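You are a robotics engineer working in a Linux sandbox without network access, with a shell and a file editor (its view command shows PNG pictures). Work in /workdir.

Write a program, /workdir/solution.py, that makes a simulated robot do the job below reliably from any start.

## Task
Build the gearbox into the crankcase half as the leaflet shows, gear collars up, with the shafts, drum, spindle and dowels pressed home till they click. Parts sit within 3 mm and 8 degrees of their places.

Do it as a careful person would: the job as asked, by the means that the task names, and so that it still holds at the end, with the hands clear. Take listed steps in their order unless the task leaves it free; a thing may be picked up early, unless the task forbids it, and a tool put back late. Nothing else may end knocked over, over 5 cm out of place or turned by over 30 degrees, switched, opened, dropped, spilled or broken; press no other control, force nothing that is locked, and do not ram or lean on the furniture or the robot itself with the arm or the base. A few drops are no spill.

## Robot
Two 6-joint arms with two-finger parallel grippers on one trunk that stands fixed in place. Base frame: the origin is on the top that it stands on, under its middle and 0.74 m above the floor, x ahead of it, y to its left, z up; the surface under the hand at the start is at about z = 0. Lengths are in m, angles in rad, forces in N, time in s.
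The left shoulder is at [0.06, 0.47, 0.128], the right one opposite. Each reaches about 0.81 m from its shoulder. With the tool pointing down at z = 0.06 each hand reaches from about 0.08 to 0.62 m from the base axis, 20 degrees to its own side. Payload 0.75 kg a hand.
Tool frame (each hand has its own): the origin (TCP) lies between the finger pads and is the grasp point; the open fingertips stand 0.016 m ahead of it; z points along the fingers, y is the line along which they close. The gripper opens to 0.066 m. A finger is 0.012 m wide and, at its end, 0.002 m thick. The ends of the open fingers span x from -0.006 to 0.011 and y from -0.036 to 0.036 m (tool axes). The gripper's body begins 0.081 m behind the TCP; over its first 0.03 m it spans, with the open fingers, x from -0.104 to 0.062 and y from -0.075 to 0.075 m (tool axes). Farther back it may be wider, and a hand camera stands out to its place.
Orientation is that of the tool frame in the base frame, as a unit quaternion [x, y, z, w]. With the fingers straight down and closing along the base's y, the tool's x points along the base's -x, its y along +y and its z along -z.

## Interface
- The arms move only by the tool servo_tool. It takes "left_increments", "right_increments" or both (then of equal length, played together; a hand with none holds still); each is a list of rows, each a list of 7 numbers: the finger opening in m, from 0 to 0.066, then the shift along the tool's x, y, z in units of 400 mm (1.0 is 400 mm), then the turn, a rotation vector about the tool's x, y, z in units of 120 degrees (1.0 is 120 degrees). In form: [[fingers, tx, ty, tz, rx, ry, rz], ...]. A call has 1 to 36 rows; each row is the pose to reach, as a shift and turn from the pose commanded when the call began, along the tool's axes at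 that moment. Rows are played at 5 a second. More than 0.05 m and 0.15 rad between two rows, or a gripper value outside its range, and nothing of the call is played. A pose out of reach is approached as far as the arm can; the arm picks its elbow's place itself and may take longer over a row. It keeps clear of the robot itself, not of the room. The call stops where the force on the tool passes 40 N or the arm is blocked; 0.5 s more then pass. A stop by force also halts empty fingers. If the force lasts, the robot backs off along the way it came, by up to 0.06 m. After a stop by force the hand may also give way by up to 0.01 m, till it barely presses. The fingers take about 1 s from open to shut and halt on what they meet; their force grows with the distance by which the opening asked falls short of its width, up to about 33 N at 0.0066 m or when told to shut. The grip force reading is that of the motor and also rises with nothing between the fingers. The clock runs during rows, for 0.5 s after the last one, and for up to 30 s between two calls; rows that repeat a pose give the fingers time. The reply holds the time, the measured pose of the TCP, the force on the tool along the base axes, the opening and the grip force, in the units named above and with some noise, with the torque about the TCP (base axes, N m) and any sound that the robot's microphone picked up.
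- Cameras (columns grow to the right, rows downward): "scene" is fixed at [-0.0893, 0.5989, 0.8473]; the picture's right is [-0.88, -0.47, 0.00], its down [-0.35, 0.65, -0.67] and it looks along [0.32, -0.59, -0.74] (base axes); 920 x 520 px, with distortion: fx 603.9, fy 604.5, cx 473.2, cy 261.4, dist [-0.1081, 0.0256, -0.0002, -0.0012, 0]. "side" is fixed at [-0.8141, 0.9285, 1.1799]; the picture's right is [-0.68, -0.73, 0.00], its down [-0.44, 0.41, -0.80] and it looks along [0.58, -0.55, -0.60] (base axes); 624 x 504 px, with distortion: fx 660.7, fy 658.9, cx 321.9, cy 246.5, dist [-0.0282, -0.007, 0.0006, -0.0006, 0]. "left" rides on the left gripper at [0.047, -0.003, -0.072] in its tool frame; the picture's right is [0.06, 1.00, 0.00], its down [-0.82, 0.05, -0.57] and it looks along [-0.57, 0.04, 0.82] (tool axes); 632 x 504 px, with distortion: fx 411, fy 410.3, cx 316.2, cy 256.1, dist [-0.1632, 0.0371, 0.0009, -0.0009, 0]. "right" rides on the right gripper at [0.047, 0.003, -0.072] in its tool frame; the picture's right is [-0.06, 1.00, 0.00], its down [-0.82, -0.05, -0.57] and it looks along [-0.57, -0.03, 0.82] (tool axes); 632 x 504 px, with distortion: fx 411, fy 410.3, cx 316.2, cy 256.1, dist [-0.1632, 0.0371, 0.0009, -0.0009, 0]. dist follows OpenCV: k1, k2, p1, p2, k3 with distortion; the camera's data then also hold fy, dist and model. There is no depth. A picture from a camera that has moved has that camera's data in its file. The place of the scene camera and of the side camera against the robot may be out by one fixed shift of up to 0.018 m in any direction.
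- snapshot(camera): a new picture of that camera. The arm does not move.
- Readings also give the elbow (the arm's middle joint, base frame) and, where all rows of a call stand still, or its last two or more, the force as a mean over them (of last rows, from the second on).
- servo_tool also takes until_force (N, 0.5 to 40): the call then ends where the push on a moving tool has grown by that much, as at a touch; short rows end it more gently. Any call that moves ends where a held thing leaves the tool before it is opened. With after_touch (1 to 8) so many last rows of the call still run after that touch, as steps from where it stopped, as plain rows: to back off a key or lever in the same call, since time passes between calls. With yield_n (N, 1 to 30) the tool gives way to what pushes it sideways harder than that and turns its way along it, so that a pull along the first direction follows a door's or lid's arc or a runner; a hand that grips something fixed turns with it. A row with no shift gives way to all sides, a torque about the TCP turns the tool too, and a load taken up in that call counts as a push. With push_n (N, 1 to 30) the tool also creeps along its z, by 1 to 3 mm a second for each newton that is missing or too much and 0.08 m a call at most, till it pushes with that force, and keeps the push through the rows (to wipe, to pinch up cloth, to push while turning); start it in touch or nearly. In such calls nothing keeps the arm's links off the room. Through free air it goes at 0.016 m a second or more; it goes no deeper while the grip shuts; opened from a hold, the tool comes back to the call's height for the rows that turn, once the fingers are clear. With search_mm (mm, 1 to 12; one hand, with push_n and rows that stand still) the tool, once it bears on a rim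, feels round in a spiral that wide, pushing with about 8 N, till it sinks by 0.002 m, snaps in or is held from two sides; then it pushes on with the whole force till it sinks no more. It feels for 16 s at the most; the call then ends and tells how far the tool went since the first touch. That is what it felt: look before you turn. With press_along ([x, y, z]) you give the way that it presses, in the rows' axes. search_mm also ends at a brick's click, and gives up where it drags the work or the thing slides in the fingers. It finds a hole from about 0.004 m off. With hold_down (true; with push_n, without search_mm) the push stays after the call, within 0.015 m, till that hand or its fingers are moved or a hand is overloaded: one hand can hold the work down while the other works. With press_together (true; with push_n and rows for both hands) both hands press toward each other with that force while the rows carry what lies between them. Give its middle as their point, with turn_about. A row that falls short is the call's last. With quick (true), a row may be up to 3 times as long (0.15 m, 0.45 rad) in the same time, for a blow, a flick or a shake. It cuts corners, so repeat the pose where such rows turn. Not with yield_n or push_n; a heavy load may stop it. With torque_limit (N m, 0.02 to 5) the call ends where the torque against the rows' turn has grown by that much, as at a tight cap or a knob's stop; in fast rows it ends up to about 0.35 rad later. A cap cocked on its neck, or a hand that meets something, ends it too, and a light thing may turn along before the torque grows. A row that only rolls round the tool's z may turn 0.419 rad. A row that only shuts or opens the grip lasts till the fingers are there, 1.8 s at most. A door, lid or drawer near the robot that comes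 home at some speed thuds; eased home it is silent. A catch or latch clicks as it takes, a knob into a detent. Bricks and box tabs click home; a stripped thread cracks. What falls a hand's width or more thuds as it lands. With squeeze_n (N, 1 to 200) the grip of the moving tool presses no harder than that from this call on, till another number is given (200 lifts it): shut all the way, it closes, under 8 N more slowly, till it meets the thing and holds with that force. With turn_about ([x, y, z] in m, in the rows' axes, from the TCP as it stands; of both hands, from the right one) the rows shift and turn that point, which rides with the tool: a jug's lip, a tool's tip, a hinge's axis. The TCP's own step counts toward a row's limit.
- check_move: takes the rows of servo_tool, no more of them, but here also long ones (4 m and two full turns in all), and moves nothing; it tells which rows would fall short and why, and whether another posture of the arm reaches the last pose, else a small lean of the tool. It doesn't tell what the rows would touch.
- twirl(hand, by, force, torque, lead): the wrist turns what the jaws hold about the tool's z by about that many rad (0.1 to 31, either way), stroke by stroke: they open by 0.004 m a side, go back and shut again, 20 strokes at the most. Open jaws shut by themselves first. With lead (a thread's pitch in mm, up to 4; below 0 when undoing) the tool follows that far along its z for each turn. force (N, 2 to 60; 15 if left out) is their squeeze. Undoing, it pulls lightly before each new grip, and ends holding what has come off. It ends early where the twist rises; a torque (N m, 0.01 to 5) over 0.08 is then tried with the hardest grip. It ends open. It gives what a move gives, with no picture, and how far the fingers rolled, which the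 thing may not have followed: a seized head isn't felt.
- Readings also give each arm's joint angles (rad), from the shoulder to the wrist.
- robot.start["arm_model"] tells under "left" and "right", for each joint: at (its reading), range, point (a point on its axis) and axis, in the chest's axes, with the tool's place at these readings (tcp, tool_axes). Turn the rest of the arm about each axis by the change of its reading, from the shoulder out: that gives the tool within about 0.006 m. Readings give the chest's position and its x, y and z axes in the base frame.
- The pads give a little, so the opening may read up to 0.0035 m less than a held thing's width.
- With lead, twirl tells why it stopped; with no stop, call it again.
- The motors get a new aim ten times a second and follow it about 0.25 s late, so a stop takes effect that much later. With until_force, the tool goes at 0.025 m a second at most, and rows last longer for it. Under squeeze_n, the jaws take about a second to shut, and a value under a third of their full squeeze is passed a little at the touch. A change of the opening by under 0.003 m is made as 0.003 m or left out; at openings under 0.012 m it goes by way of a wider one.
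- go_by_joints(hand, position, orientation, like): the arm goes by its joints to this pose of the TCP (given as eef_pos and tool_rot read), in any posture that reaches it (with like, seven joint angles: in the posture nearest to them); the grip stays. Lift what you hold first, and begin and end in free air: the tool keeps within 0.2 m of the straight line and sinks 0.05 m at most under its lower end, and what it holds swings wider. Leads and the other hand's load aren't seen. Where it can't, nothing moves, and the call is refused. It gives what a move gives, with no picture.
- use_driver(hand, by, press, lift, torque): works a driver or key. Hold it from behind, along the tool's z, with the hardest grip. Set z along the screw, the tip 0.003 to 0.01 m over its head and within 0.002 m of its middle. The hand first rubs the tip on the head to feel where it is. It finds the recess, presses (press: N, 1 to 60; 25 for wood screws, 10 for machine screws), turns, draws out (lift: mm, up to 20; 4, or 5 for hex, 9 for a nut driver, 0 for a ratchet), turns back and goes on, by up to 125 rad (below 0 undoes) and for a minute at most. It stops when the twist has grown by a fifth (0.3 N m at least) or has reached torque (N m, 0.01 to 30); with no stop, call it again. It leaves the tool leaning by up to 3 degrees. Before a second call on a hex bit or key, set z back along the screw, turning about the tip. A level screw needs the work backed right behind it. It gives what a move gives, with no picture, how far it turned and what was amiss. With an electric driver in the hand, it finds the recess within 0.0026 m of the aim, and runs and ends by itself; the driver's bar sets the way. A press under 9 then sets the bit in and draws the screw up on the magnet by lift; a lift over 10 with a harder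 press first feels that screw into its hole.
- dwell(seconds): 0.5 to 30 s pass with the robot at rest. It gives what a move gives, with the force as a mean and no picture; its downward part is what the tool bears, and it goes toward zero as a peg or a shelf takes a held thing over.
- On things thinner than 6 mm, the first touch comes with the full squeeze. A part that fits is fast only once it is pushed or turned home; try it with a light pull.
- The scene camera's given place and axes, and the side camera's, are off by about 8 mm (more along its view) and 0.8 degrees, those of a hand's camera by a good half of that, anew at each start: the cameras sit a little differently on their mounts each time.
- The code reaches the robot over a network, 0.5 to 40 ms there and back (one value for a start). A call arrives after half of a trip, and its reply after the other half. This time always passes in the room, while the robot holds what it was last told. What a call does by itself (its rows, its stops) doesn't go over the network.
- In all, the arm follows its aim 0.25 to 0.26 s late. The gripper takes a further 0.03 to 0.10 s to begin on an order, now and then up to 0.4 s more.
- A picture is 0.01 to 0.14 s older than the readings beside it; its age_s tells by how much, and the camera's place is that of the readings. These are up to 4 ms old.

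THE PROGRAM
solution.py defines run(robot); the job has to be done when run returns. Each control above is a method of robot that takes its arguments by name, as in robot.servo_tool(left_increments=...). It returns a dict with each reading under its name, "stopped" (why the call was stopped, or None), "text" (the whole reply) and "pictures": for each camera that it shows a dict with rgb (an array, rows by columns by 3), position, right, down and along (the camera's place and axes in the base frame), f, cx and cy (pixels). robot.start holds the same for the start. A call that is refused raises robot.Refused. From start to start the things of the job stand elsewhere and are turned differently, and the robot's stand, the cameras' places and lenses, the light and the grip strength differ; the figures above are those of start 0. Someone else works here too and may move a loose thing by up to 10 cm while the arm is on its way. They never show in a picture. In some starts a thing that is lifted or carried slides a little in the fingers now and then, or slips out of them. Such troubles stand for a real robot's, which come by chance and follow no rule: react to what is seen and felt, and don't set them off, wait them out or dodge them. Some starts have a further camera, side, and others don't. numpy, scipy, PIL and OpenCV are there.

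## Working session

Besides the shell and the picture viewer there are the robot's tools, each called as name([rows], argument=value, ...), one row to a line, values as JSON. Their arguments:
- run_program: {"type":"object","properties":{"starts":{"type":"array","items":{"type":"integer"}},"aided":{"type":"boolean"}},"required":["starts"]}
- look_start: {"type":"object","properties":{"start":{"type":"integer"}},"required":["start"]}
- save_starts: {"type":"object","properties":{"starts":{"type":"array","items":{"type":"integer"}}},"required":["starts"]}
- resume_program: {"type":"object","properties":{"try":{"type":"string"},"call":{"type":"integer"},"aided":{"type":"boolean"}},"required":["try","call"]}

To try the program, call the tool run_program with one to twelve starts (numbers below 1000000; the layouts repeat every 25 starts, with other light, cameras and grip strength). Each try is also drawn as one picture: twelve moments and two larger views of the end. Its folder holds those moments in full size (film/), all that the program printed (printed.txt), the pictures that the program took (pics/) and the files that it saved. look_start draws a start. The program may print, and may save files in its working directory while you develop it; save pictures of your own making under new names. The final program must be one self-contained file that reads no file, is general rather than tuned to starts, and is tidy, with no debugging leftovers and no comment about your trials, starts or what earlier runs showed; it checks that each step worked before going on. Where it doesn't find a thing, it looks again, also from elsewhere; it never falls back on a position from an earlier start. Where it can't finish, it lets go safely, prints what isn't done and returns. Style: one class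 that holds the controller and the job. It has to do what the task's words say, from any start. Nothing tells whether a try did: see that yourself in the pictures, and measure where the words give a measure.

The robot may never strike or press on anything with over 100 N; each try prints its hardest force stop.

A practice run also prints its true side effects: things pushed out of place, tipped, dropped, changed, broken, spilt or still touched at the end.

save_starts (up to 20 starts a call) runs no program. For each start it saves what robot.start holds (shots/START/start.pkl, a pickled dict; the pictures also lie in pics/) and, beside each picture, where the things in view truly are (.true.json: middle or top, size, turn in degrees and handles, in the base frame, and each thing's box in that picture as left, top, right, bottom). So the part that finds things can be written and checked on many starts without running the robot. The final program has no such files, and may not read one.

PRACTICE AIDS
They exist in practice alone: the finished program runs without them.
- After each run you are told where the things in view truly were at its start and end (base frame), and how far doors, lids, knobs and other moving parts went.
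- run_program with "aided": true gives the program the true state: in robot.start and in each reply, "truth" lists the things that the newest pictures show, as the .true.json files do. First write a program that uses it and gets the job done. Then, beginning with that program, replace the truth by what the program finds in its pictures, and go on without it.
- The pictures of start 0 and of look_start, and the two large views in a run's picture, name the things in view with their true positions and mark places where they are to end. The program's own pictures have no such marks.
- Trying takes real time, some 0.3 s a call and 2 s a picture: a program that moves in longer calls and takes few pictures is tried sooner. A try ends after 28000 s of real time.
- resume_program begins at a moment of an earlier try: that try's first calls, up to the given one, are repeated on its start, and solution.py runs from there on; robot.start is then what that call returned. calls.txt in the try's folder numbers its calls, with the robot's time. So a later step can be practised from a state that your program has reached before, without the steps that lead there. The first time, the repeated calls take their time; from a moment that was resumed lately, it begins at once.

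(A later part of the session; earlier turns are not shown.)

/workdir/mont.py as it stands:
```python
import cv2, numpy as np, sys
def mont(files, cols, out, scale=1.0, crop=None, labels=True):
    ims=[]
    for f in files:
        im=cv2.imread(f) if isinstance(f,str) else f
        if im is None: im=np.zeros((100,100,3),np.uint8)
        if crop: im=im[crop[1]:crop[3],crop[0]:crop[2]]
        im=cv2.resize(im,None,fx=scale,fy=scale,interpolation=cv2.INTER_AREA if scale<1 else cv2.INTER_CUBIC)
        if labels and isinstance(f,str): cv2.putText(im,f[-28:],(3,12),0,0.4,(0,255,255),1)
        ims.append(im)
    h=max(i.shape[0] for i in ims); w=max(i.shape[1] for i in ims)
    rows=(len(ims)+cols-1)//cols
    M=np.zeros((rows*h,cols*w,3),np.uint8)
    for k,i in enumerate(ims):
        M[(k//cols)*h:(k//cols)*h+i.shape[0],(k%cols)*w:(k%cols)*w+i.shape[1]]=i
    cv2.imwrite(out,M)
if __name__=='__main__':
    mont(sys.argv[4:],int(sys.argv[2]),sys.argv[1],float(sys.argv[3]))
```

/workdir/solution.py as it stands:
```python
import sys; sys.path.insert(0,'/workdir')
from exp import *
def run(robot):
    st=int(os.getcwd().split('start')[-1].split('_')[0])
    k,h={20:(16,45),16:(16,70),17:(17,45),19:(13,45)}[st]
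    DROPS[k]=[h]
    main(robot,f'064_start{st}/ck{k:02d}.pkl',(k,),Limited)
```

```bash
cd /workdir && diff tmp/gearbox_v19.py gearbox.py; python -m pyflakes gearbox.py 2>/dev/null; cp gearbox.py tmp/gearbox_v20.py; cp gearbox.py solution.py; grep -n "open(\|pickle\|import" solution.py
```

```text
752c752
<         ways = [on_side]
---
>         ways = [on_side] + [np.eye(4)] * (fallen and shape.kind in ("dowel", "strainer"))
1189,1190c1189,1191
<                      "strainer": [(27, -1.9, 2.5, 36, lengthwise)],
<                      "shaft": [(shape.height - 22, -5, 5, 15, lengthwise)]}
---
>                      "strainer": [(27, -1.9, 2.5, 36, lengthwise) if abs(pose[2, 1]) > 0.3
>                                   else (17, 6, 14, 5, lengthwise)],
>                      "shaft": [(shape.height - back, -5, 5, 15, lengthwise) for back in (22, 44)[:1 + tight]]}
1197,1198c1198,1199
<             if shape.kind == "shaft":
<                 leans, slant = leans[leans > 15 * DEG], turn(np.cross(Z, axis))
---
>             leans = leans[leans > 15 * DEG] if shape.kind == "shaft" else leans
>             slant = turn(np.cross(Z, axis)) if shape.kind in ("shaft", "strainer") else slant
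1458c1459
<         """For each slot of a rack at this pose: its part's name, how surely the part is in it, and the part's pose.
---
>         """For each way in which a part can sit in a rack at this pose: its name, how surely it does, and its pose.
1460c1461
<         A shaft that is among the lost parts may be leaning in its hole.
---
>         A part that has fallen and is lost may sit askew in its slot.
1464,1470c1465,1475
<             best = best_views(views, carry(seat, shape.middle), 35)
<             place, found = fit_part(best, shape, seat, freedoms(seat, pose, (1.5, 1.5, 0), (0, 0, 0)))
<             if shape.kind == "shaft" and name in lost:
<                 leaning, share = fit_part(best, shape, seat, freedoms(seat, seat, (1.5, 1.5, 0), (6, 6, 0)))
<                 place, found = (leaning, share) if share > max(found + 0.1, 0.4) else (place, found)
<             fit = max(match_silhouette(view, shape, place, 1)[0] for view in best) if shape.colour == STEEL else 0.4
<             yield name, (0.5 + found + fit) * (found > 0.28 and fit > 0.05), place
---
>             best, ways = best_views(views, carry(seat, shape.middle), 35), [(seat, (1.5, 1.5, 0), (0, 0, 0))]
>             if name in lost and shape.kind == "shaft":
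>                 ways += [(seat, (1.5, 1.5, 0), (6, 6, 0))]
>             elif name in lost and shape.kind == "strainer":
>                 ways += [(seat @ shift(z=6) @ turn(np.array([tilt, roll, 0]) * DEG), (3, 1, 2), (4, 5, 1))
>                          for tilt, roll in product((-20, 0, 20), (-10, 10))]
>             for start, shifts, turns in ways:
>                 place, found = fit_part(best, shape, start, freedoms(start, start, shifts, turns))
>                 found -= 0.16 * any(turns)
>                 fit = 0.4 if shape.colour == BROWN else max(match_silhouette(view, shape, place, 1)[0] for view in best)
>                 yield name, (0.5 + found + fit) * (found > 0.28 and fit > 0.05), place
1494,1495c1499,1500
<         """How a resting part may differ from its pose; on uneven ground or leaning in a hole it may also tilt."""
<         if shape.kind == "shaft" and 0.9 < pose[2, 2] < 0.9999:
---
>         """How a resting part may differ from its pose; on uneven ground or askew in its slot it may also tilt."""
>         if 0.85 < pose[2, 2] < {"shaft": 0.9999, "strainer": 0.99}.get(shape.kind, 0):
1526c1531
<             if np.mean(colours == shape.colour) > 0.08:
---
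>             if np.mean(colours == shape.colour) > (0.04 if name in fallen else 0.08):
1536,1537c1541,1543
<                 best = max(fits, key=lambda fit: fit.found - 0.1 * (fit.pose[2, 2] < -0.7) if shape.kind == "gear"
<                            else fit.score)
---
>                 merits = {"gear": lambda fit: fit.found - 0.1 * (fit.pose[2, 2] < -0.7),
>                           "strainer": lambda fit: fit.found + 0.05 * fit.pose[2, 2]}
>                 best = max(fits, key=merits.get(shape.kind, lambda fit: fit.score))
1585c1591
<         lost = {part.name for part in self.parts if part.pose is None}
---
>         lost = {part.name for part in self.parts if part.pose is None and part.fallen}
1600,1602c1606,1609
<         peaks = (density == cv2.dilate(density, np.ones((11, 11)))) & (density > 0.27) & clear & WORK_AREA
<         loose = [part for part in self.parts
<                  if not part.built and (part.pose is None or part.pose[2, 2] < 0.7 or part.pose[2, 3] < 3)]
---
>         dense = density > (0.16 if lost else 0.27)
>         peaks = (density == cv2.dilate(density, np.ones((11, 11)))) & dense & clear & WORK_AREA
>         loose = [part for part in self.parts if not part.built
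>                  and (part.name in lost or part.pose is None or part.pose[2, 2] < 0.7 or part.pose[2, 3] < 3)]
5:from contextlib import suppress
6:from itertools import product
7:from operator import itemgetter
8:from types import SimpleNamespace as Record
10:import cv2
11:import numpy as np
12:from scipy.ndimage import map_coordinates
13:from scipy.optimize import least_squares, linear_sum_assignment
14:from scipy.spatial import KDTree
```

run_program(starts=[288,289,290,291,292,293])

```text
start 288: the program ran to its end; ended at 1581 s after 833 calls; force stops 0; side effects: none; picture: runs/067_start288/film.png
truly, at the start (base frame, m): largest countershaft gear middle [0.185, -0.235, 0.008], turned 178.0 degrees; large countershaft gear middle [0.576, -0.459, 0.008], turned 39.0 degrees; small countershaft gear middle [0.306, -0.288, 0.008], turned 8.0 degrees; smallest countershaft gear middle [0.238, -0.162, 0.007], turned -180.0 degrees; small mainshaft gear middle [0.174, 0.038, 0.008], turned 168.0 degrees; medium mainshaft gear middle [0.382, 0.216, 0.008], turned 48.0 degrees; large mainshaft gear middle [0.315, 0.12, 0.007], turned -160.0 degrees; kick pinion middle [0.406, 0.106, 0.005], turned 107.0 degrees; shift fork middle [0.286, 0.239, 0.008], turned 172.0 degrees; shift fork middle [0.165, 0.162, 0.008], turned 104.0 degrees; thrust washer middle [0.502, -0.304, 0.025], turned -96.0 degrees; thrust washer middle [0.496, -0.36, 0.025], turned -96.0 degrees; oil strainer middle [0.45, -0.363, 0.033], turned -96.0 degrees; mainshaft middle [0.489, 0.273, 0.051], turned -85.0 degrees; countershaft middle [0.493, 0.223, 0.051], turned -85.0 degrees; shift drum middle [0.506, -0.058, 0.019], turned -42.0 degrees
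truly, at the end (base frame, m): largest countershaft gear middle [0.375, -0.14, 0.048], turned 5.0 degrees; large countershaft gear middle [0.375, -0.14, 0.064], turned 138.0 degrees; small countershaft gear middle [0.375, -0.14, 0.08], turned -169.0 degrees; smallest countershaft gear middle [0.375, -0.14, 0.095], turned 69.0 degrees; small mainshaft gear middle [0.375, -0.1, 0.064], turned -31.0 degrees; medium mainshaft gear middle [0.375, -0.1, 0.08], turned -54.0 degrees; large mainshaft gear middle [0.375, -0.1, 0.095], turned 67.0 degrees; kick pinion middle [0.352, -0.178, 0.05], turned 110.0 degrees; shift fork middle [0.394, -0.11, 0.09], turned 151.0 degrees; shift fork middle [0.394, -0.13, 0.074], turned -150.0 degrees; thrust washer middle [0.375, -0.14, 0.102], turned -21.0 degrees; thrust washer middle [0.375, -0.1, 0.102], turned 10.0 degrees; oil strainer middle [0.332, -0.078, 0.044], turned -90.0 degrees; mainshaft middle [0.375, -0.1, 0.073], turned 171.0 degrees; countershaft middle [0.375, -0.14, 0.073], turned -169.0 degrees; shift drum middle [0.438, -0.12, 0.068], turned -44.0 degrees
Looking for the small countershaft gear again.
The gearbox is built.

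start 289: the program ran to its end; ended at 7058 s after 2704 calls; force stops 0; side effects: none; picture: runs/067_start289/film.png
truly, at the start (base frame, m): largest countershaft gear middle [0.173, -0.137, 0.008], turned 23.0 degrees; large countershaft gear middle [0.206, -0.254, 0.008], turned -52.0 degrees; small countershaft gear middle [0.253, -0.43, 0.008], turned 46.0 degrees; smallest countershaft gear middle [0.473, -0.129, 0.007], turned -60.0 degrees; small mainshaft gear middle [0.187, -0.057, 0.008], turned 46.0 degrees; medium mainshaft gear middle [0.344, 0.229, 0.008], turned -173.0 degrees; large mainshaft gear middle [0.352, 0.15, 0.007], turned -140.0 degrees; kick pinion middle [0.163, 0.195, 0.005], turned -3.0 degrees; shift fork middle [0.197, 0.021, 0.008], turned -140.0 degrees; shift fork middle [0.057, 0.159, 0.008], turned 62.0 degrees; thrust washer middle [0.472, -0.276, 0.025], turned -103.0 degrees; thrust washer middle [0.459, -0.331, 0.025], turned -103.0 degrees; oil strainer middle [0.412, -0.328, 0.033], turned -103.0 degrees; mainshaft middle [0.466, 0.32, 0.051], turned -102.0 degrees; countershaft middle [0.456, 0.271, 0.051], turned -102.0 degrees; shift drum middle [0.245, 0.299, 0.015], turned -146.0 degrees
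truly, at the end (base frame, m): largest countershaft gear middle [0.325, -0.09, 0.048], turned -55.0 degrees; large countershaft gear middle [0.325, -0.09, 0.064], turned 111.0 degrees; small countershaft gear middle [0.325, -0.09, 0.08], turned -34.0 degrees; smallest countershaft gear middle [0.325, -0.09, 0.095], turned -39.0 degrees; small mainshaft gear middle [0.325, -0.05, 0.064], turned -145.0 degrees; medium mainshaft gear middle [0.325, -0.05, 0.08], turned 44.0 degrees; large mainshaft gear middle [0.325, -0.05, 0.095], turned 160.0 degrees; kick pinion middle [0.302, -0.128, 0.05], turned -85.0 degrees; shift fork middle [0.344, -0.08, 0.074], turned -151.0 degrees; shift fork middle [0.344, -0.06, 0.09], turned 150.0 degrees; thrust washer middle [0.325, -0.05, 0.102], turned 0.0 degrees; thrust washer middle [0.325, -0.09, 0.102], turned 1.0 degrees; oil strainer middle [0.282, -0.028, 0.044], turned 90.0 degrees; mainshaft middle [0.325, -0.05, 0.073], turned 123.0 degrees; countershaft middle [0.325, -0.09, 0.073], turned 153.0 degrees; shift drum middle [0.388, -0.07, 0.068], turned 60.0 degrees
The case dowel has slipped from the fingers.
Looking for the case dowel again.
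Looking for the case dowel again.
Looking for the case dowel again.
Looking for the case dowel again.
Looking for the case dowel again.
Looking for the case dowel again.
Looking for the case dowel again.
Looking for the case dowel again.
Looking for the case dowel again.
Looking for the case dowel again.
Looking for the case dowel again.
Looking for the case dowel again.
Looking for the case dowel again.
Looking for the case dowel again.
Not built in: case dowel

start 290: the program ran to its end; ended at 1684 s after 940 calls; force stops 0; side effects: none; picture: runs/067_start290/film.png
truly, at the start (base frame, m): largest countershaft gear middle [0.149, -0.251, 0.008], turned 114.0 degrees; large countershaft gear middle [0.407, -0.406, 0.008], turned 36.0 degrees; small countershaft gear middle [0.295, -0.431, 0.008], turned -76.0 degrees; smallest countershaft gear middle [0.323, -0.221, 0.007], turned 4.0 degrees; small mainshaft gear middle [0.525, 0.105, 0.008], turned 28.0 degrees; medium mainshaft gear middle [0.168, 0.013, 0.008], turned -69.0 degrees; large mainshaft gear middle [0.24, 0.305, 0.007], turned 129.0 degrees; kick pinion middle [0.688, 0.263, 0.005], turned -22.0 degrees; shift fork middle [0.404, 0.263, 0.008], turned -26.0 degrees; shift fork middle [0.618, 0.299, 0.008], turned -107.0 degrees; thrust washer middle [0.513, -0.246, 0.025], turned -112.0 degrees; thrust washer middle [0.492, -0.298, 0.025], turned -112.0 degrees; oil strainer middle [0.446, -0.288, 0.033], turned -112.0 degrees; mainshaft middle [0.477, 0.345, 0.051], turned -84.0 degrees; countershaft middle [0.482, 0.295, 0.051], turned -84.0 degrees; shift drum middle [0.317, 0.217, 0.015], turned -133.0 degrees
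truly, at the end (base frame, m): largest countershaft gear middle [0.375, -0.04, 0.048], turned -35.0 degrees; large countershaft gear middle [0.375, -0.04, 0.064], turned -158.0 degrees; small countershaft gear middle [0.375, -0.04, 0.08], turned -95.0 degrees; smallest countershaft gear middle [0.375, -0.04, 0.095], turned 170.0 degrees; small mainshaft gear middle [0.375, 0.0, 0.064], turned 9.0 degrees; medium mainshaft gear middle [0.375, 0.0, 0.08], turned 0.0 degrees; large mainshaft gear middle [0.375, 0.0, 0.095], turned -108.0 degrees; kick pinion middle [0.351, -0.077, 0.05], turned -163.0 degrees; shift fork middle [0.394, -0.01, 0.09], turned 150.0 degrees; shift fork middle [0.394, -0.029, 0.074], turned -150.0 degrees; thrust washer middle [0.375, -0.04, 0.102], turned -90.0 degrees; thrust washer middle [0.375, 0.0, 0.102], turned -20.0 degrees; oil strainer middle [0.332, 0.022, 0.044], turned -90.0 degrees; mainshaft middle [0.375, 0.0, 0.073], turned 147.0 degrees; countershaft middle [0.375, -0.04, 0.073], turned 153.0 degrees; shift drum middle [0.438, -0.02, 0.068], turned 58.0 degrees
The gearbox is built.

start 291: the program ran to its end; ended at 1577 s after 848 calls; force stops 0; side effects: none; picture: runs/067_start291/film.png
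truly, at the start (base frame, m): largest countershaft gear middle [0.155, -0.277, 0.008], turned 69.0 degrees; large countershaft gear middle [0.102, -0.107, 0.008], turned -174.0 degrees; small countershaft gear middle [0.206, -0.365, 0.008], turned 38.0 degrees; smallest countershaft gear middle [0.336, -0.188, 0.007], turned 61.0 degrees; small mainshaft gear middle [0.238, 0.118, 0.008], turned -123.0 degrees; medium mainshaft gear middle [0.322, 0.335, 0.008], turned -12.0 degrees; large mainshaft gear middle [0.526, 0.123, 0.007], turned -6.0 degrees; kick pinion middle [0.224, 0.009, 0.005], turned 146.0 degrees; shift fork middle [0.411, 0.242, 0.008], turned 173.0 degrees; shift fork middle [0.063, 0.309, 0.008], turned 151.0 degrees; thrust washer middle [0.433, -0.287, 0.025], turned -104.0 degrees; thrust washer middle [0.419, -0.342, 0.025], turned -104.0 degrees; oil strainer middle [0.373, -0.338, 0.033], turned -104.0 degrees; mainshaft middle [0.508, 0.36, 0.051], turned -97.0 degrees; countershaft middle [0.502, 0.311, 0.051], turned -97.0 degrees; shift drum middle [0.239, 0.216, 0.015], turned 166.0 degrees
truly, at the end (base frame, m): largest countershaft gear middle [0.375, -0.04, 0.048], turned -92.0 degrees; large countershaft gear middle [0.375, -0.04, 0.064], turned 110.0 degrees; small countershaft gear middle [0.375, -0.04, 0.08], turned -75.0 degrees; smallest countershaft gear middle [0.375, -0.04, 0.095], turned -29.0 degrees; small mainshaft gear middle [0.375, 0.0, 0.064], turned -23.0 degrees; medium mainshaft gear middle [0.375, 0.0, 0.08], turned 158.0 degrees; large mainshaft gear middle [0.375, 0.0, 0.095], turned -39.0 degrees; kick pinion middle [0.351, -0.078, 0.05], turned 69.0 degrees; shift fork middle [0.394, -0.011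, 0.09], turned 151.0 degrees; shift fork middle [0.394, -0.029, 0.074], turned -151.0 degrees; thrust washer middle [0.375, -0.04, 0.102], turned 0.0 degrees; thrust washer middle [0.375, 0.0, 0.102], turned 149.0 degrees; oil strainer middle [0.332, 0.022, 0.044], turned 90.0 degrees; mainshaft middle [0.375, 0.0, 0.073], turned 154.0 degrees; countershaft middle [0.375, -0.04, 0.073], turned 161.0 degrees; shift drum middle [0.438, -0.02, 0.068], turned 73.0 degrees
The gearbox is built.

start 292: the program ran to its end; ended at 1862 s after 992 calls; force stops 0; side effects: none; picture: runs/067_start292/film.png
truly, at the start (base frame, m): largest countershaft gear middle [0.192, -0.151, 0.008], turned 62.0 degrees; large countershaft gear middle [0.303, -0.343, 0.008], turned -33.0 degrees; small countershaft gear middle [0.077, -0.299, 0.008], turned 132.0 degrees; smallest countershaft gear middle [0.412, -0.43, 0.007], turned 156.0 degrees; small mainshaft gear middle [0.271, 0.283, 0.008], turned 156.0 degrees; medium mainshaft gear middle [0.353, 0.305, 0.008], turned -92.0 degrees; large mainshaft gear middle [0.552, 0.256, 0.007], turned -83.0 degrees; kick pinion middle [0.136, -0.015, 0.005], turned 101.0 degrees; shift fork middle [0.15, 0.327, 0.008], turned 59.0 degrees; shift fork middle [0.119, 0.21, 0.008], turned 97.0 degrees; thrust washer middle [0.471, -0.246, 0.025], turned -88.0 degrees; thrust washer middle [0.473, -0.302, 0.025], turned -88.0 degrees; oil strainer middle [0.427, -0.311, 0.033], turned -88.0 degrees; mainshaft middle [0.485, 0.351, 0.051], turned -98.0 degrees; countershaft middle [0.478, 0.301, 0.051], turned -98.0 degrees; shift drum middle [0.3, 0.212, 0.015], turned 17.0 degrees
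truly, at the end (base frame, m): largest countershaft gear middle [0.325, -0.04, 0.048], turned -44.0 degrees; large countershaft gear middle [0.325, -0.04, 0.064], turned 156.0 degrees; small countershaft gear middle [0.325, -0.04, 0.08], turned -15.0 degrees; smallest countershaft gear middle [0.325, -0.04, 0.095], turned -3.0 degrees; small mainshaft gear middle [0.325, 0.0, 0.064], turned -23.0 degrees; medium mainshaft gear middle [0.325, 0.0, 0.08], turned 108.0 degrees; large mainshaft gear middle [0.325, 0.0, 0.095], turned -166.0 degrees; kick pinion middle [0.301, -0.077, 0.05], turned -9.0 degrees; shift fork middle [0.344, -0.01, 0.09], turned 150.0 degrees; shift fork middle [0.344, -0.03, 0.074], turned -150.0 degrees; thrust washer middle [0.325, -0.04, 0.102], turned 1.0 degrees; thrust washer middle [0.325, 0.0, 0.102], turned -31.0 degrees; oil strainer middle [0.282, 0.022, 0.044], turned -90.0 degrees; mainshaft middle [0.325, 0.0, 0.073], turned 129.0 degrees; countershaft middle [0.325, -0.04, 0.073], turned 161.0 degrees; shift drum middle [0.388, -0.02, 0.068], turned 51.0 degrees
The gearbox is built.

start 293: the program ran to its end; ended at 1955 s after 1048 calls; force stops 1, the hardest at 40 N; side effects: none; picture: runs/067_start293/film.png
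truly, at the start (base frame, m): largest countershaft gear middle [0.514, -0.055, 0.008], turned 8.0 degrees; large countershaft gear middle [0.323, -0.191, 0.008], turned -9.0 degrees; small countershaft gear middle [0.099, -0.153, 0.008], turned 165.0 degrees; smallest countershaft gear middle [0.324, -0.296, 0.007], turned 170.0 degrees; small mainshaft gear middle [0.241, -0.063, 0.008], turned 58.0 degrees; medium mainshaft gear middle [0.328, 0.332, 0.008], turned -123.0 degrees; large mainshaft gear middle [0.201, 0.183, 0.007], turned -106.0 degrees; kick pinion middle [0.37, 0.174, 0.005], turned 81.0 degrees; shift fork middle [0.086, 0.245, 0.008], turned 81.0 degrees; shift fork middle [0.189, 0.01, 0.008], turned 88.0 degrees; thrust washer middle [0.48, -0.218, 0.025], turned -95.0 degrees; thrust washer middle [0.475, -0.274, 0.025], turned -95.0 degrees; oil strainer middle [0.429, -0.278, 0.033], turned -95.0 degrees; mainshaft middle [0.457, 0.368, 0.051], turned -85.0 degrees; countershaft middle [0.462, 0.318, 0.051], turned -85.0 degrees; shift drum middle [0.68, 0.284, 0.015], turned -161.0 degrees
truly, at the end (base frame, m): largest countershaft gear middle [0.375, -0.04, 0.048], turned 90.0 degrees; large countershaft gear middle [0.375, -0.04, 0.064], turned -107.0 degrees; small countershaft gear middle [0.375, -0.04, 0.08], turned 75.0 degrees; smallest countershaft gear middle [0.375, -0.04, 0.095], turned -19.0 degrees; small mainshaft gear middle [0.375, 0.0, 0.064], turned 90.0 degrees; medium mainshaft gear middle [0.375, 0.0, 0.08], turned 50.0 degrees; large mainshaft gear middle [0.375, 0.0, 0.095], turned 15.0 degrees; kick pinion middle [0.352, -0.078, 0.05], turned 2.0 degrees; shift fork middle [0.394, -0.01, 0.09], turned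 150.0 degrees; shift fork middle [0.394, -0.029, 0.074], turned -151.0 degrees; thrust washer middle [0.375, -0.04, 0.102], turned 12.0 degrees; thrust washer middle [0.375, 0.0, 0.102], turned -30.0 degrees; oil strainer middle [0.332, 0.022, 0.044], turned -90.0 degrees; mainshaft middle [0.375, 0.0, 0.073], turned 126.0 degrees; countershaft middle [0.375, -0.04, 0.073], turned 143.0 degrees; shift drum middle [0.438, -0.02, 0.068], turned 38.0 degrees
The gearbox is built.
```

```bash
cd /workdir; ls runs/067_start289 runs/067_start289/film; ls runs/067_start289/pics | wc -l; grep -n -i "left the tool\|thud" runs/067_start289/calls.txt | head; sed -n 1,3p runs/067_start289/calls.txt | cut -c1-250; ls runs/067_start289/pics | grep png | sed -n '150,260p' | tr '\n' ' '
```

```text
runs/067_start289:
calls.txt
film
film.png
pics
printed.txt
solution.py

runs/067_start289/film:
00_0s.png
01_108s.png
02_259s.png
03_627s.png
04_1132s.png
05_1744s.png
06_2385s.png
07_3268s.png
08_4062s.png
09_5008s.png
10_5844s.png
11_7058s.png
1670
1 3.6 s servo_tool
2 6.7 s servo_tool
3 6.7 s snapshot
1296_left.png 1301_right.png 1305_left.png 1307_left.png 1313_right.png 1317_left.png 1320_right.png 1322_right.png 1324_right.png 1326_right.png 1329_right.png 1335_left.png 1337_left.png 1340_right.png 1342_right.png 1344_right.png 1347_left.png 1349_left.png 134_left.png 1351_left.png 1353_left.png 1355_left.png 1357_left.png 1361_left.png 1364_right.png 1368_left.png 1372_right.png 1374_right.png 1376_right.png 137_left.png 1380_left.png 1382_left.png 1385_right.png 1387_right.png 1391_left.png 1393_left.png 1396_right.png 139_left.png 1400_left.png 1402_left.png 1405_right.png 1407_right.png 1412_right.png 1416_left.png 1419_left.png 1422_right.png 1425_left.png 1427_left.png 1430_right.png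 1433_left.png 1436_right.png 1439_left.png 1442_right.png 1444_right.png 1447_left.png 1450_left.png 1452_left.png 1454_left.png 1457_right.png 1461_left.png 1464_right.png 1467_left.png 1470_right.png 1473_left.png 1476_right.png 1479_left.png 1481_left.png 1485_right.png 1488_left.png 1491_right.png 1494_left.png 1498_right.png 1502_left.png 1505_left.png 1507_left.png 1518_left.png 1520_left.png 1522_left.png 1525_right.png 1527_right.png 1530_left.png 1533_right.png 1536_left.png 1538_left.png 1540_left.png 1543_right.png 1545_right.png 1548_left.png 1551_right.png 1554_left.png 1557_right.png 1560_left.png 1562_left.png 1565_left.png 1569_right.png 1572_left.png 1575_left.png 1577_left.png 1582_left.png 1584_left.png 1586_left.png 1589_left.png 1591_left.png 1594_right.png 1596_right.png 1600_left.png 1604_right.png 1607_right.png 1609_right.png 1612_left.png 1614_left.png 
```

View /workdir/runs/067_start289/film.png

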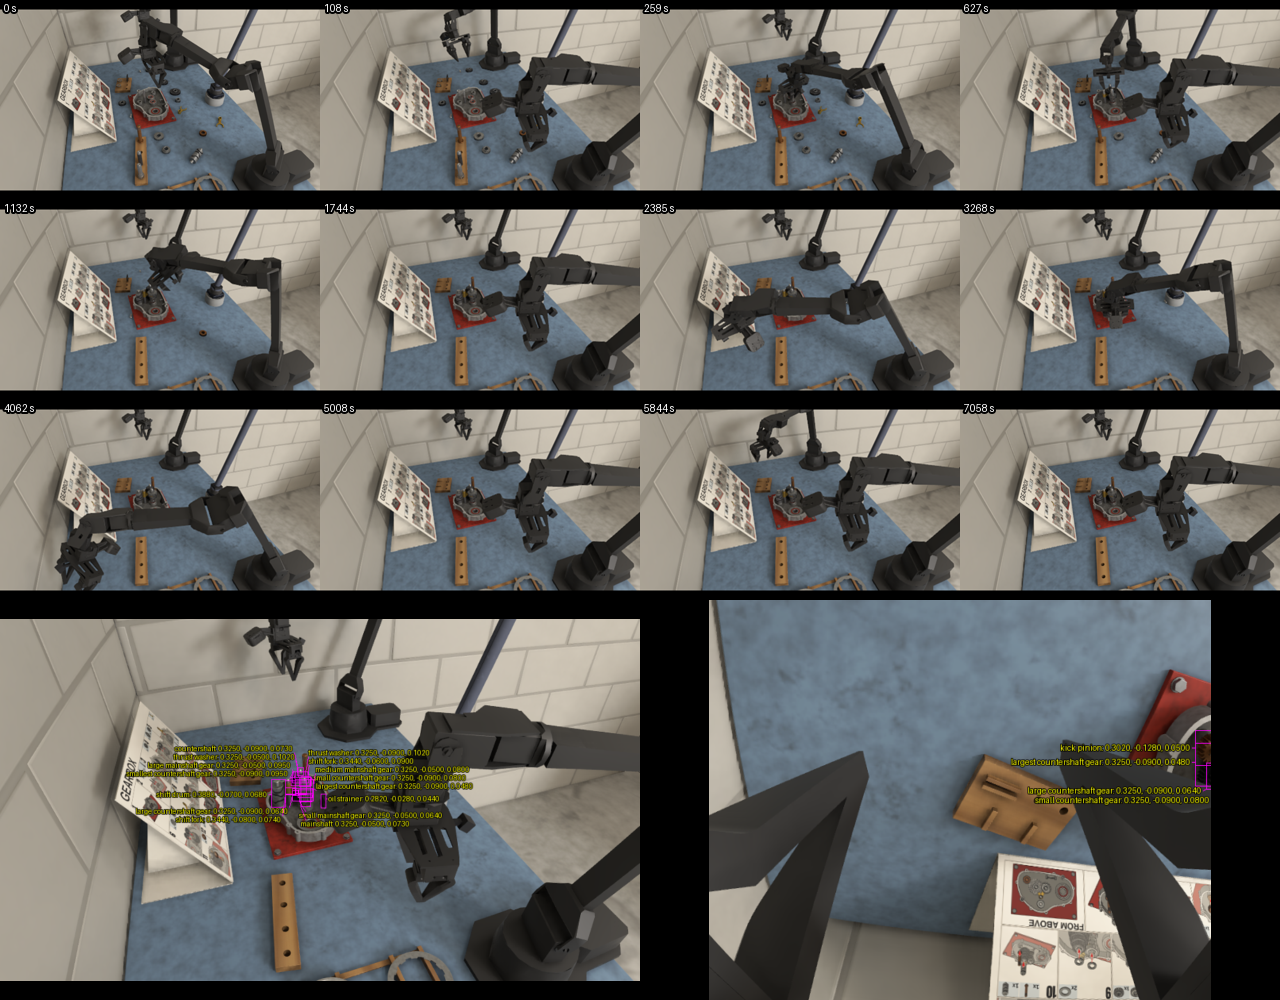

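```bash
cd /workdir && python - <<'EOF'
import glob,re,cv2,numpy as np
from mont import mont
fs=sorted(glob.glob('runs/067_start289/pics/*.png'),key=lambda f:int(re.findall(r'(\d+)_',f.split('/')[-1])[0]))
fs=[f for f in fs if 770<=int(f.split('/')[-1].split('_')[0])<=920]
print([f.split('/')[-1] for f in fs])
ims=[]
for f in fs[:48]:
    im=cv2.resize(cv2.imread(f),(250,200),interpolation=cv2.INTER_AREA); cv2.putText(im,f.split('/')[-1],(3,14),0,.5,(0,255,255),1); ims.append(im)
mont(ims,8,'tmp/m.png')
EOF
```

```text
['770_right.png', '772_right.png', '781_right.png', '784_right.png', '786_right.png', '798_right.png', '811_right.png', '822_right.png', '825_right.png', '842_right.png', '853_right.png', '856_right.png', '875_right.png', '890_right.png', '892_right.png', '904_right.png', '906_right.png', '920_left.png']
```

View /workdir/tmp/m.png

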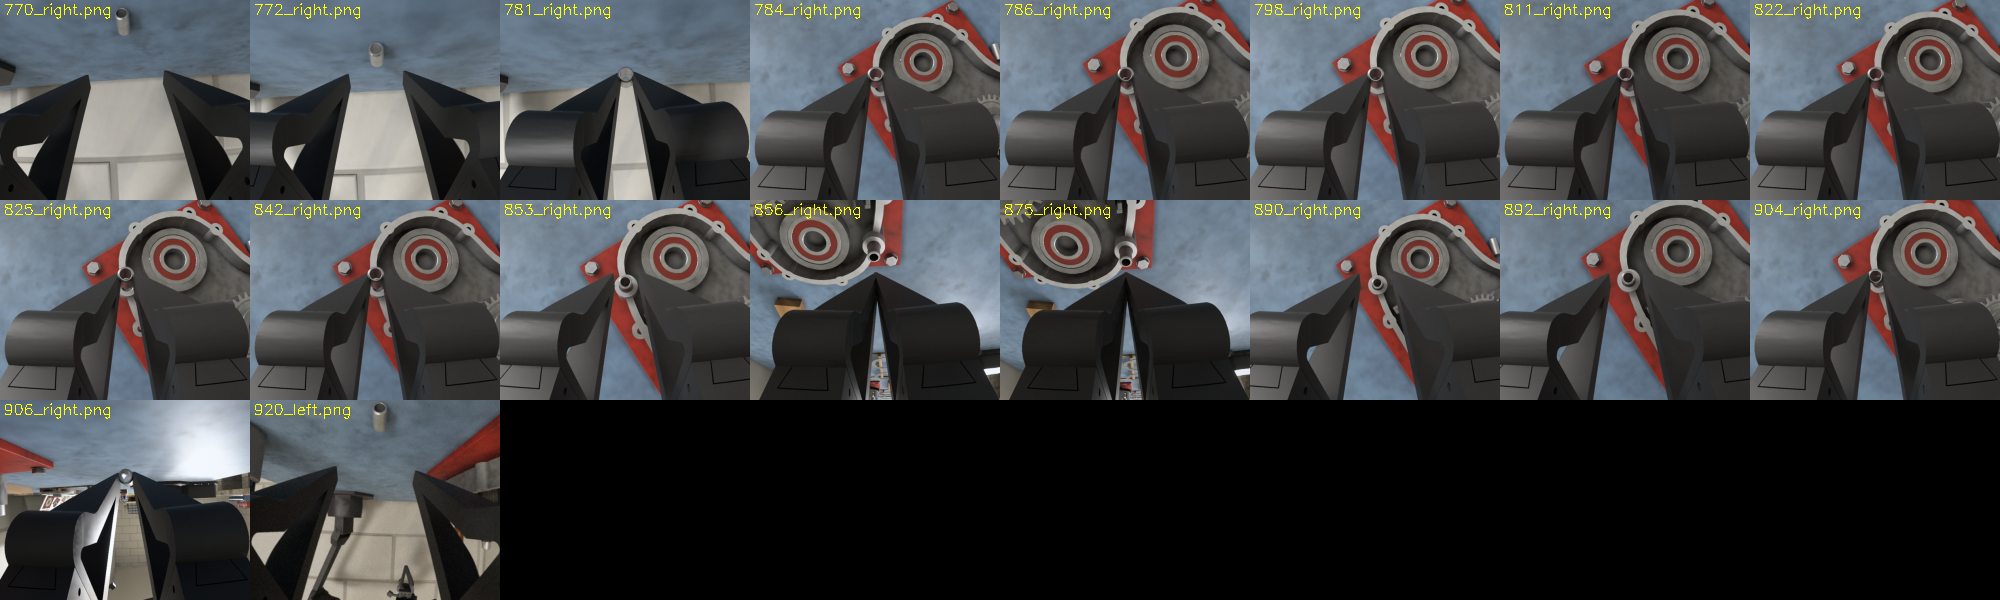

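```bash
cd /workdir && python - <<'EOF'
import glob,re,cv2,numpy as np
from mont import mont
fs=sorted(glob.glob('runs/067_start289/pics/*.png'),key=lambda f:int(re.findall(r'(\d+)_',f.split('/')[-1])[0]))
fs=[f for f in fs if 920<int(f.split('/')[-1].split('_')[0])]
ims=[]
for f in fs[:42]:
    im=cv2.resize(cv2.imread(f),(316,252),interpolation=cv2.INTER_AREA); cv2.putText(im,f.split('/')[-1],(3,14),0,.5,(0,255,255),1); ims.append(im)
mont(ims,6,'tmp/m.png')
EOF
```

```text
(no output)
```

View /workdir/tmp/m.png

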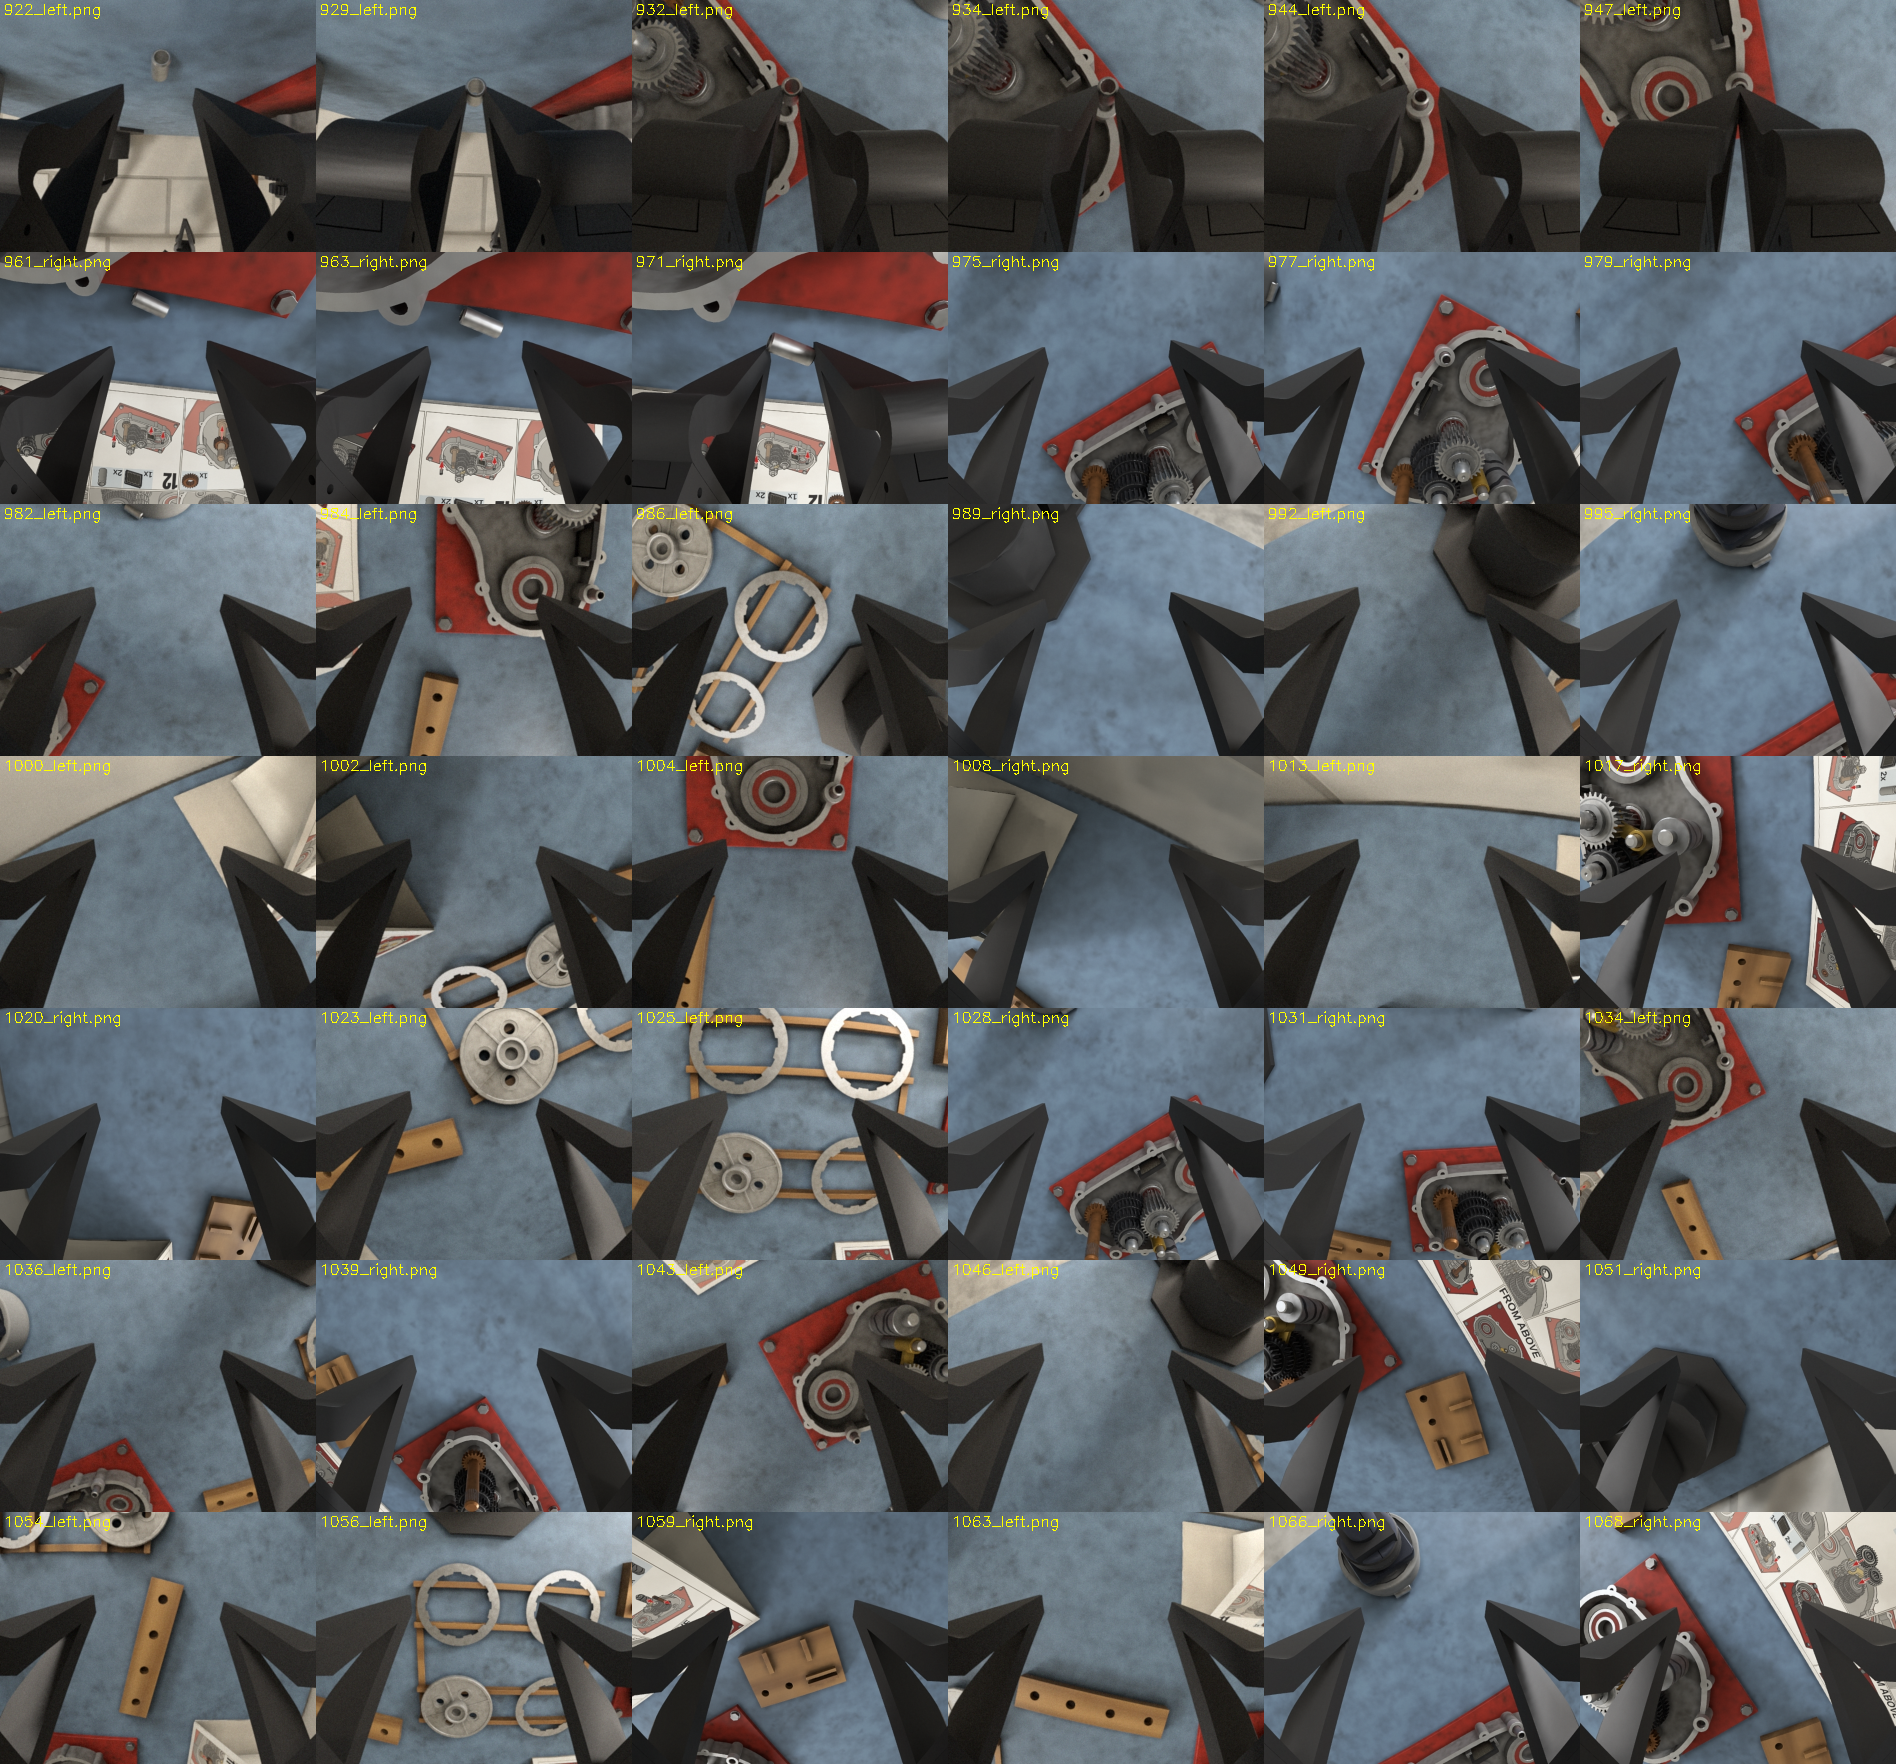

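```bash
cd /workdir; grep -H "plan case dowel.*risk [1-9]\|plan shift drum.*risk [1-9]" runs/0[4-6]*/log.txt | cut -c1-190 | tail -30; ls -d runs/*_start{14,39,114,139,214,239,264} 2>/dev/null | tail -8; ls runs/*_start{14,114,139,214,239,264}/ck18.pkl 2>/dev/null; python - <<'EOF'
import cv2
from mont import mont
mont([cv2.imread(f'runs/067_start289/pics/{n}.png') for n in ('971_right','975_right','977_right','984_left','1017_right','1028_right')],3,'tmp/m.png')
EOF
```

```text
runs/044_start139/log.txt:[923 1404s] plan case dowel [444.7 -14.    4.6] axis [ 0.3  1.  -0. ] cost 23.3 right (10, 14) risk 9 to [131.7 -97.4   5. ] 68s
runs/044_start139/log.txt:[941 1470s] plan case dowel [443.2 -31.3   5.3] axis [-0.  1.  0.] cost 31.1 right (-11, 4) risk 6 to [170.2 -13.6   4.9] 47s
runs/044_start141/log.txt:[1198 1790s] plan case dowel [482.5  13.3  13.3] axis [ 1. -0.  0.] cost 24.8 left (-107, 53) risk 6 to [188.   20.6   4.9] 47s
runs/044_start141/log.txt:[1271 1898s] plan case dowel [473.1 433.3   4.9] axis [ 1. -0. -0.] cost 16.5 left (103, 43) risk 6 to [201.9   8.2   4.9] 22s
runs/044_start141/log.txt:[1285 1938s] plan case dowel [264.1 501.6   4.9] axis [ 0.2  1.  -0. ] cost 24.2 left (180, 4) risk 6 to [197.    8.4   4.9] 21s
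runs/044_start141/log.txt:[1384 2102s] plan case dowel [470.4 432.1   4.9] axis [ 1. -0. -0.] cost 17.2 left (-76, -33) risk 6 to [209.2  12.3   4.9] 20s
runs/044_start141/log.txt:[1413 2186s] plan case dowel [305.1   4.8  12.9] axis [ 0.  1. -0.] cost 106.2 left (179, -16) risk 2 to [199.7 -32.    4.9] 52s
runs/044_start141/log.txt:[1670 2587s] plan case dowel [266.9 500.1   4.9] axis [ 0.2  1.  -0. ] cost 23.5 left (90, 20) risk 4 to [208.6  11.6   4.9] 19s
runs/044_start141/log.txt:[1862 2910s] plan case dowel [471.5 431.7   4.9] axis [ 1. -0. -0.] cost 22.4 left (-62, -6) risk 9 to [188.   20.1   4.9] 21s
runs/044_start141/log.txt:[1876 2951s] plan case dowel [485.5 433.2   4.9] axis [ 1. -0. -0.] cost 33.1 left (104, 43) risk 6 to [197.9   8.2   4.9] 23s
runs/044_start141/log.txt:[2073 3342s] plan case dowel [299.4  66.4  11.7] axis [0.7 0.7 0.1] cost 30.2 right (58, 41) risk 6 to [428.2 -97.1  44.9] 69s
runs/052_start125/log.txt:[1053 1499s] plan case dowel [ 245.  -110.7   11.9] axis [-0.  1.  0.] cost 55.1 right (-180, -16) risk 2 to [ 164.2 -151.2    4.9] 72s
runs/052_start125/log.txt:[1171 1699s] plan case dowel [258.2 494.9   4.9] axis [-1.   0.2  0. ] cost 20.1 left (167, 20) risk 2 to [156.6 151.5   4.9] 33s
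runs/052_start125/log.txt:[1978 3156s] plan case dowel [228.5   7.7   7.8] axis [0.7 0.7 0.3] cost 121.9 right (-122, -20) risk 6 to [ 369.9 -145.4   44.9] 36s
runs/052_start125/log.txt:[2096 3375s] plan case dowel [197.6 453.6   4.9] axis [ 0.3  1.  -0. ] cost 74.2 left (-133, 10) risk 9 to [151.5 148.5   4.9] 18s
runs/052_start127/log.txt:[841 1065s] plan case dowel [ 676.3 -272.4    4.9] axis [ 0.  1. -0.] cost 14.3 right (76, 50) risk 4 to [425.2 -93.7  45.1] 7s
runs/052_start129/log.txt:[1059 1489s] plan case dowel [281.9  62.2   4.8] axis [-0.  1.  0.] cost 12.6 left (-179, 4) risk 2 to [200.3   8.    4.9] 52s
runs/053_start147/log.txt:[778 1256s] plan case dowel [257.8  10.4  13.4] axis [-0.7  0.7 -0. ] cost 31.2 right (147, 0) risk 6 to [199.5 -48.    4.9] 70s
runs/053_start166/log.txt:[680 1045s] plan case dowel [483.1  12.9  13.1] axis [ 1. -0.  0.] cost 24.0 left (-16, 11) risk 6 to [188.   60.5   4.9] 40s
runs/056_start12/log.txt:[1477 3680s] plan case dowel [257.1 -73.2  12.9] axis [-0.  1. -0.] cost 21.7 right (1, 16) risk 2 to [160.2 -32.    4.9] 48s
runs/056_start14/log.txt:[1367 3443s] plan case dowel [445.3 -14.2   5.5] axis [0.3 1.  0. ] cost 22.8 right (11, 14) risk 9 to [131.7 -97.3   4.9] 33s
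runs/056_start2/log.txt:[1583 3297s] plan case dowel [ 675.2 -270.4    4.9] axis [ 0.  1. -0.] cost 13.8 right (75, 50) risk 4 to [425.1 -93.5  45.1] 7s
runs/056_start2/log.txt:[1675 3426s] plan case dowel [ 457.5 -101.8   13. ] axis [-1.   0.3  0. ] cost 28.1 right (137, 30) risk 7 to [425.1 -93.5  45.1] 43s
runs/056_start7/log.txt:[1556 3519s] plan case dowel [304.8 -48.   12.5] axis [-0.  1.  0.] cost 40.6 right (-179, -30) risk 2 to [211.8 -22.    4.9] 64s
runs/058_start227/log.txt:[787 1108s] plan case dowel [ 674.9 -271.2    4.9] axis [ 0.  1. -0.] cost 15.2 right (76, 50) risk 4 to [322.8  72.5  44.9] 31s
runs/059_start239/log.txt:[794 1176s] plan case dowel [445.8 -13.6   5.5] axis [0.3 1.  0. ] cost 22.2 right (12, 14) risk 9 to [115.2 -89.    4.9] 70s
runs/059_start239/log.txt:[809 1244s] plan case dowel [440.4 -25.7   7.1] axis [ 0.  1. -0.] cost 35.0 right (-2, 4) risk 2 to [170.6 -14.4   4.9] 49s
runs/059_start241/log.txt:[870 1342s] plan case dowel [483.9  11.9  13.2] axis [ 1. -0.  0.] cost 25.5 left (-106, 53) risk 6 to [188.   20.3   4.9] 38s
runs/061_start277/log.txt:[859 1232s] plan case dowel [ 675.2 -270.8    4.9] axis [ 0.  1. -0.] cost 14.1 right (76, 50) risk 4 to [423.8 -93.3  45.1] 9s
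runs/064_start16/log.txt:[644 1085s] plan case dowel [483.1  12.5  13. ] axis [ 1. -0.  0.] cost 24.0 left (-17, 11) risk 6 to [198.4 -48.1   4.9] 32s
runs/039_start14
runs/043_start114
runs/044_start139
runs/049_start139
runs/051_start139
runs/056_start14
runs/059_start239
runs/039_start14/ck18.pkl
runs/043_start114/ck18.pkl
runs/044_start139/ck18.pkl
runs/056_start14/ck18.pkl
runs/059_start239/ck18.pkl
```

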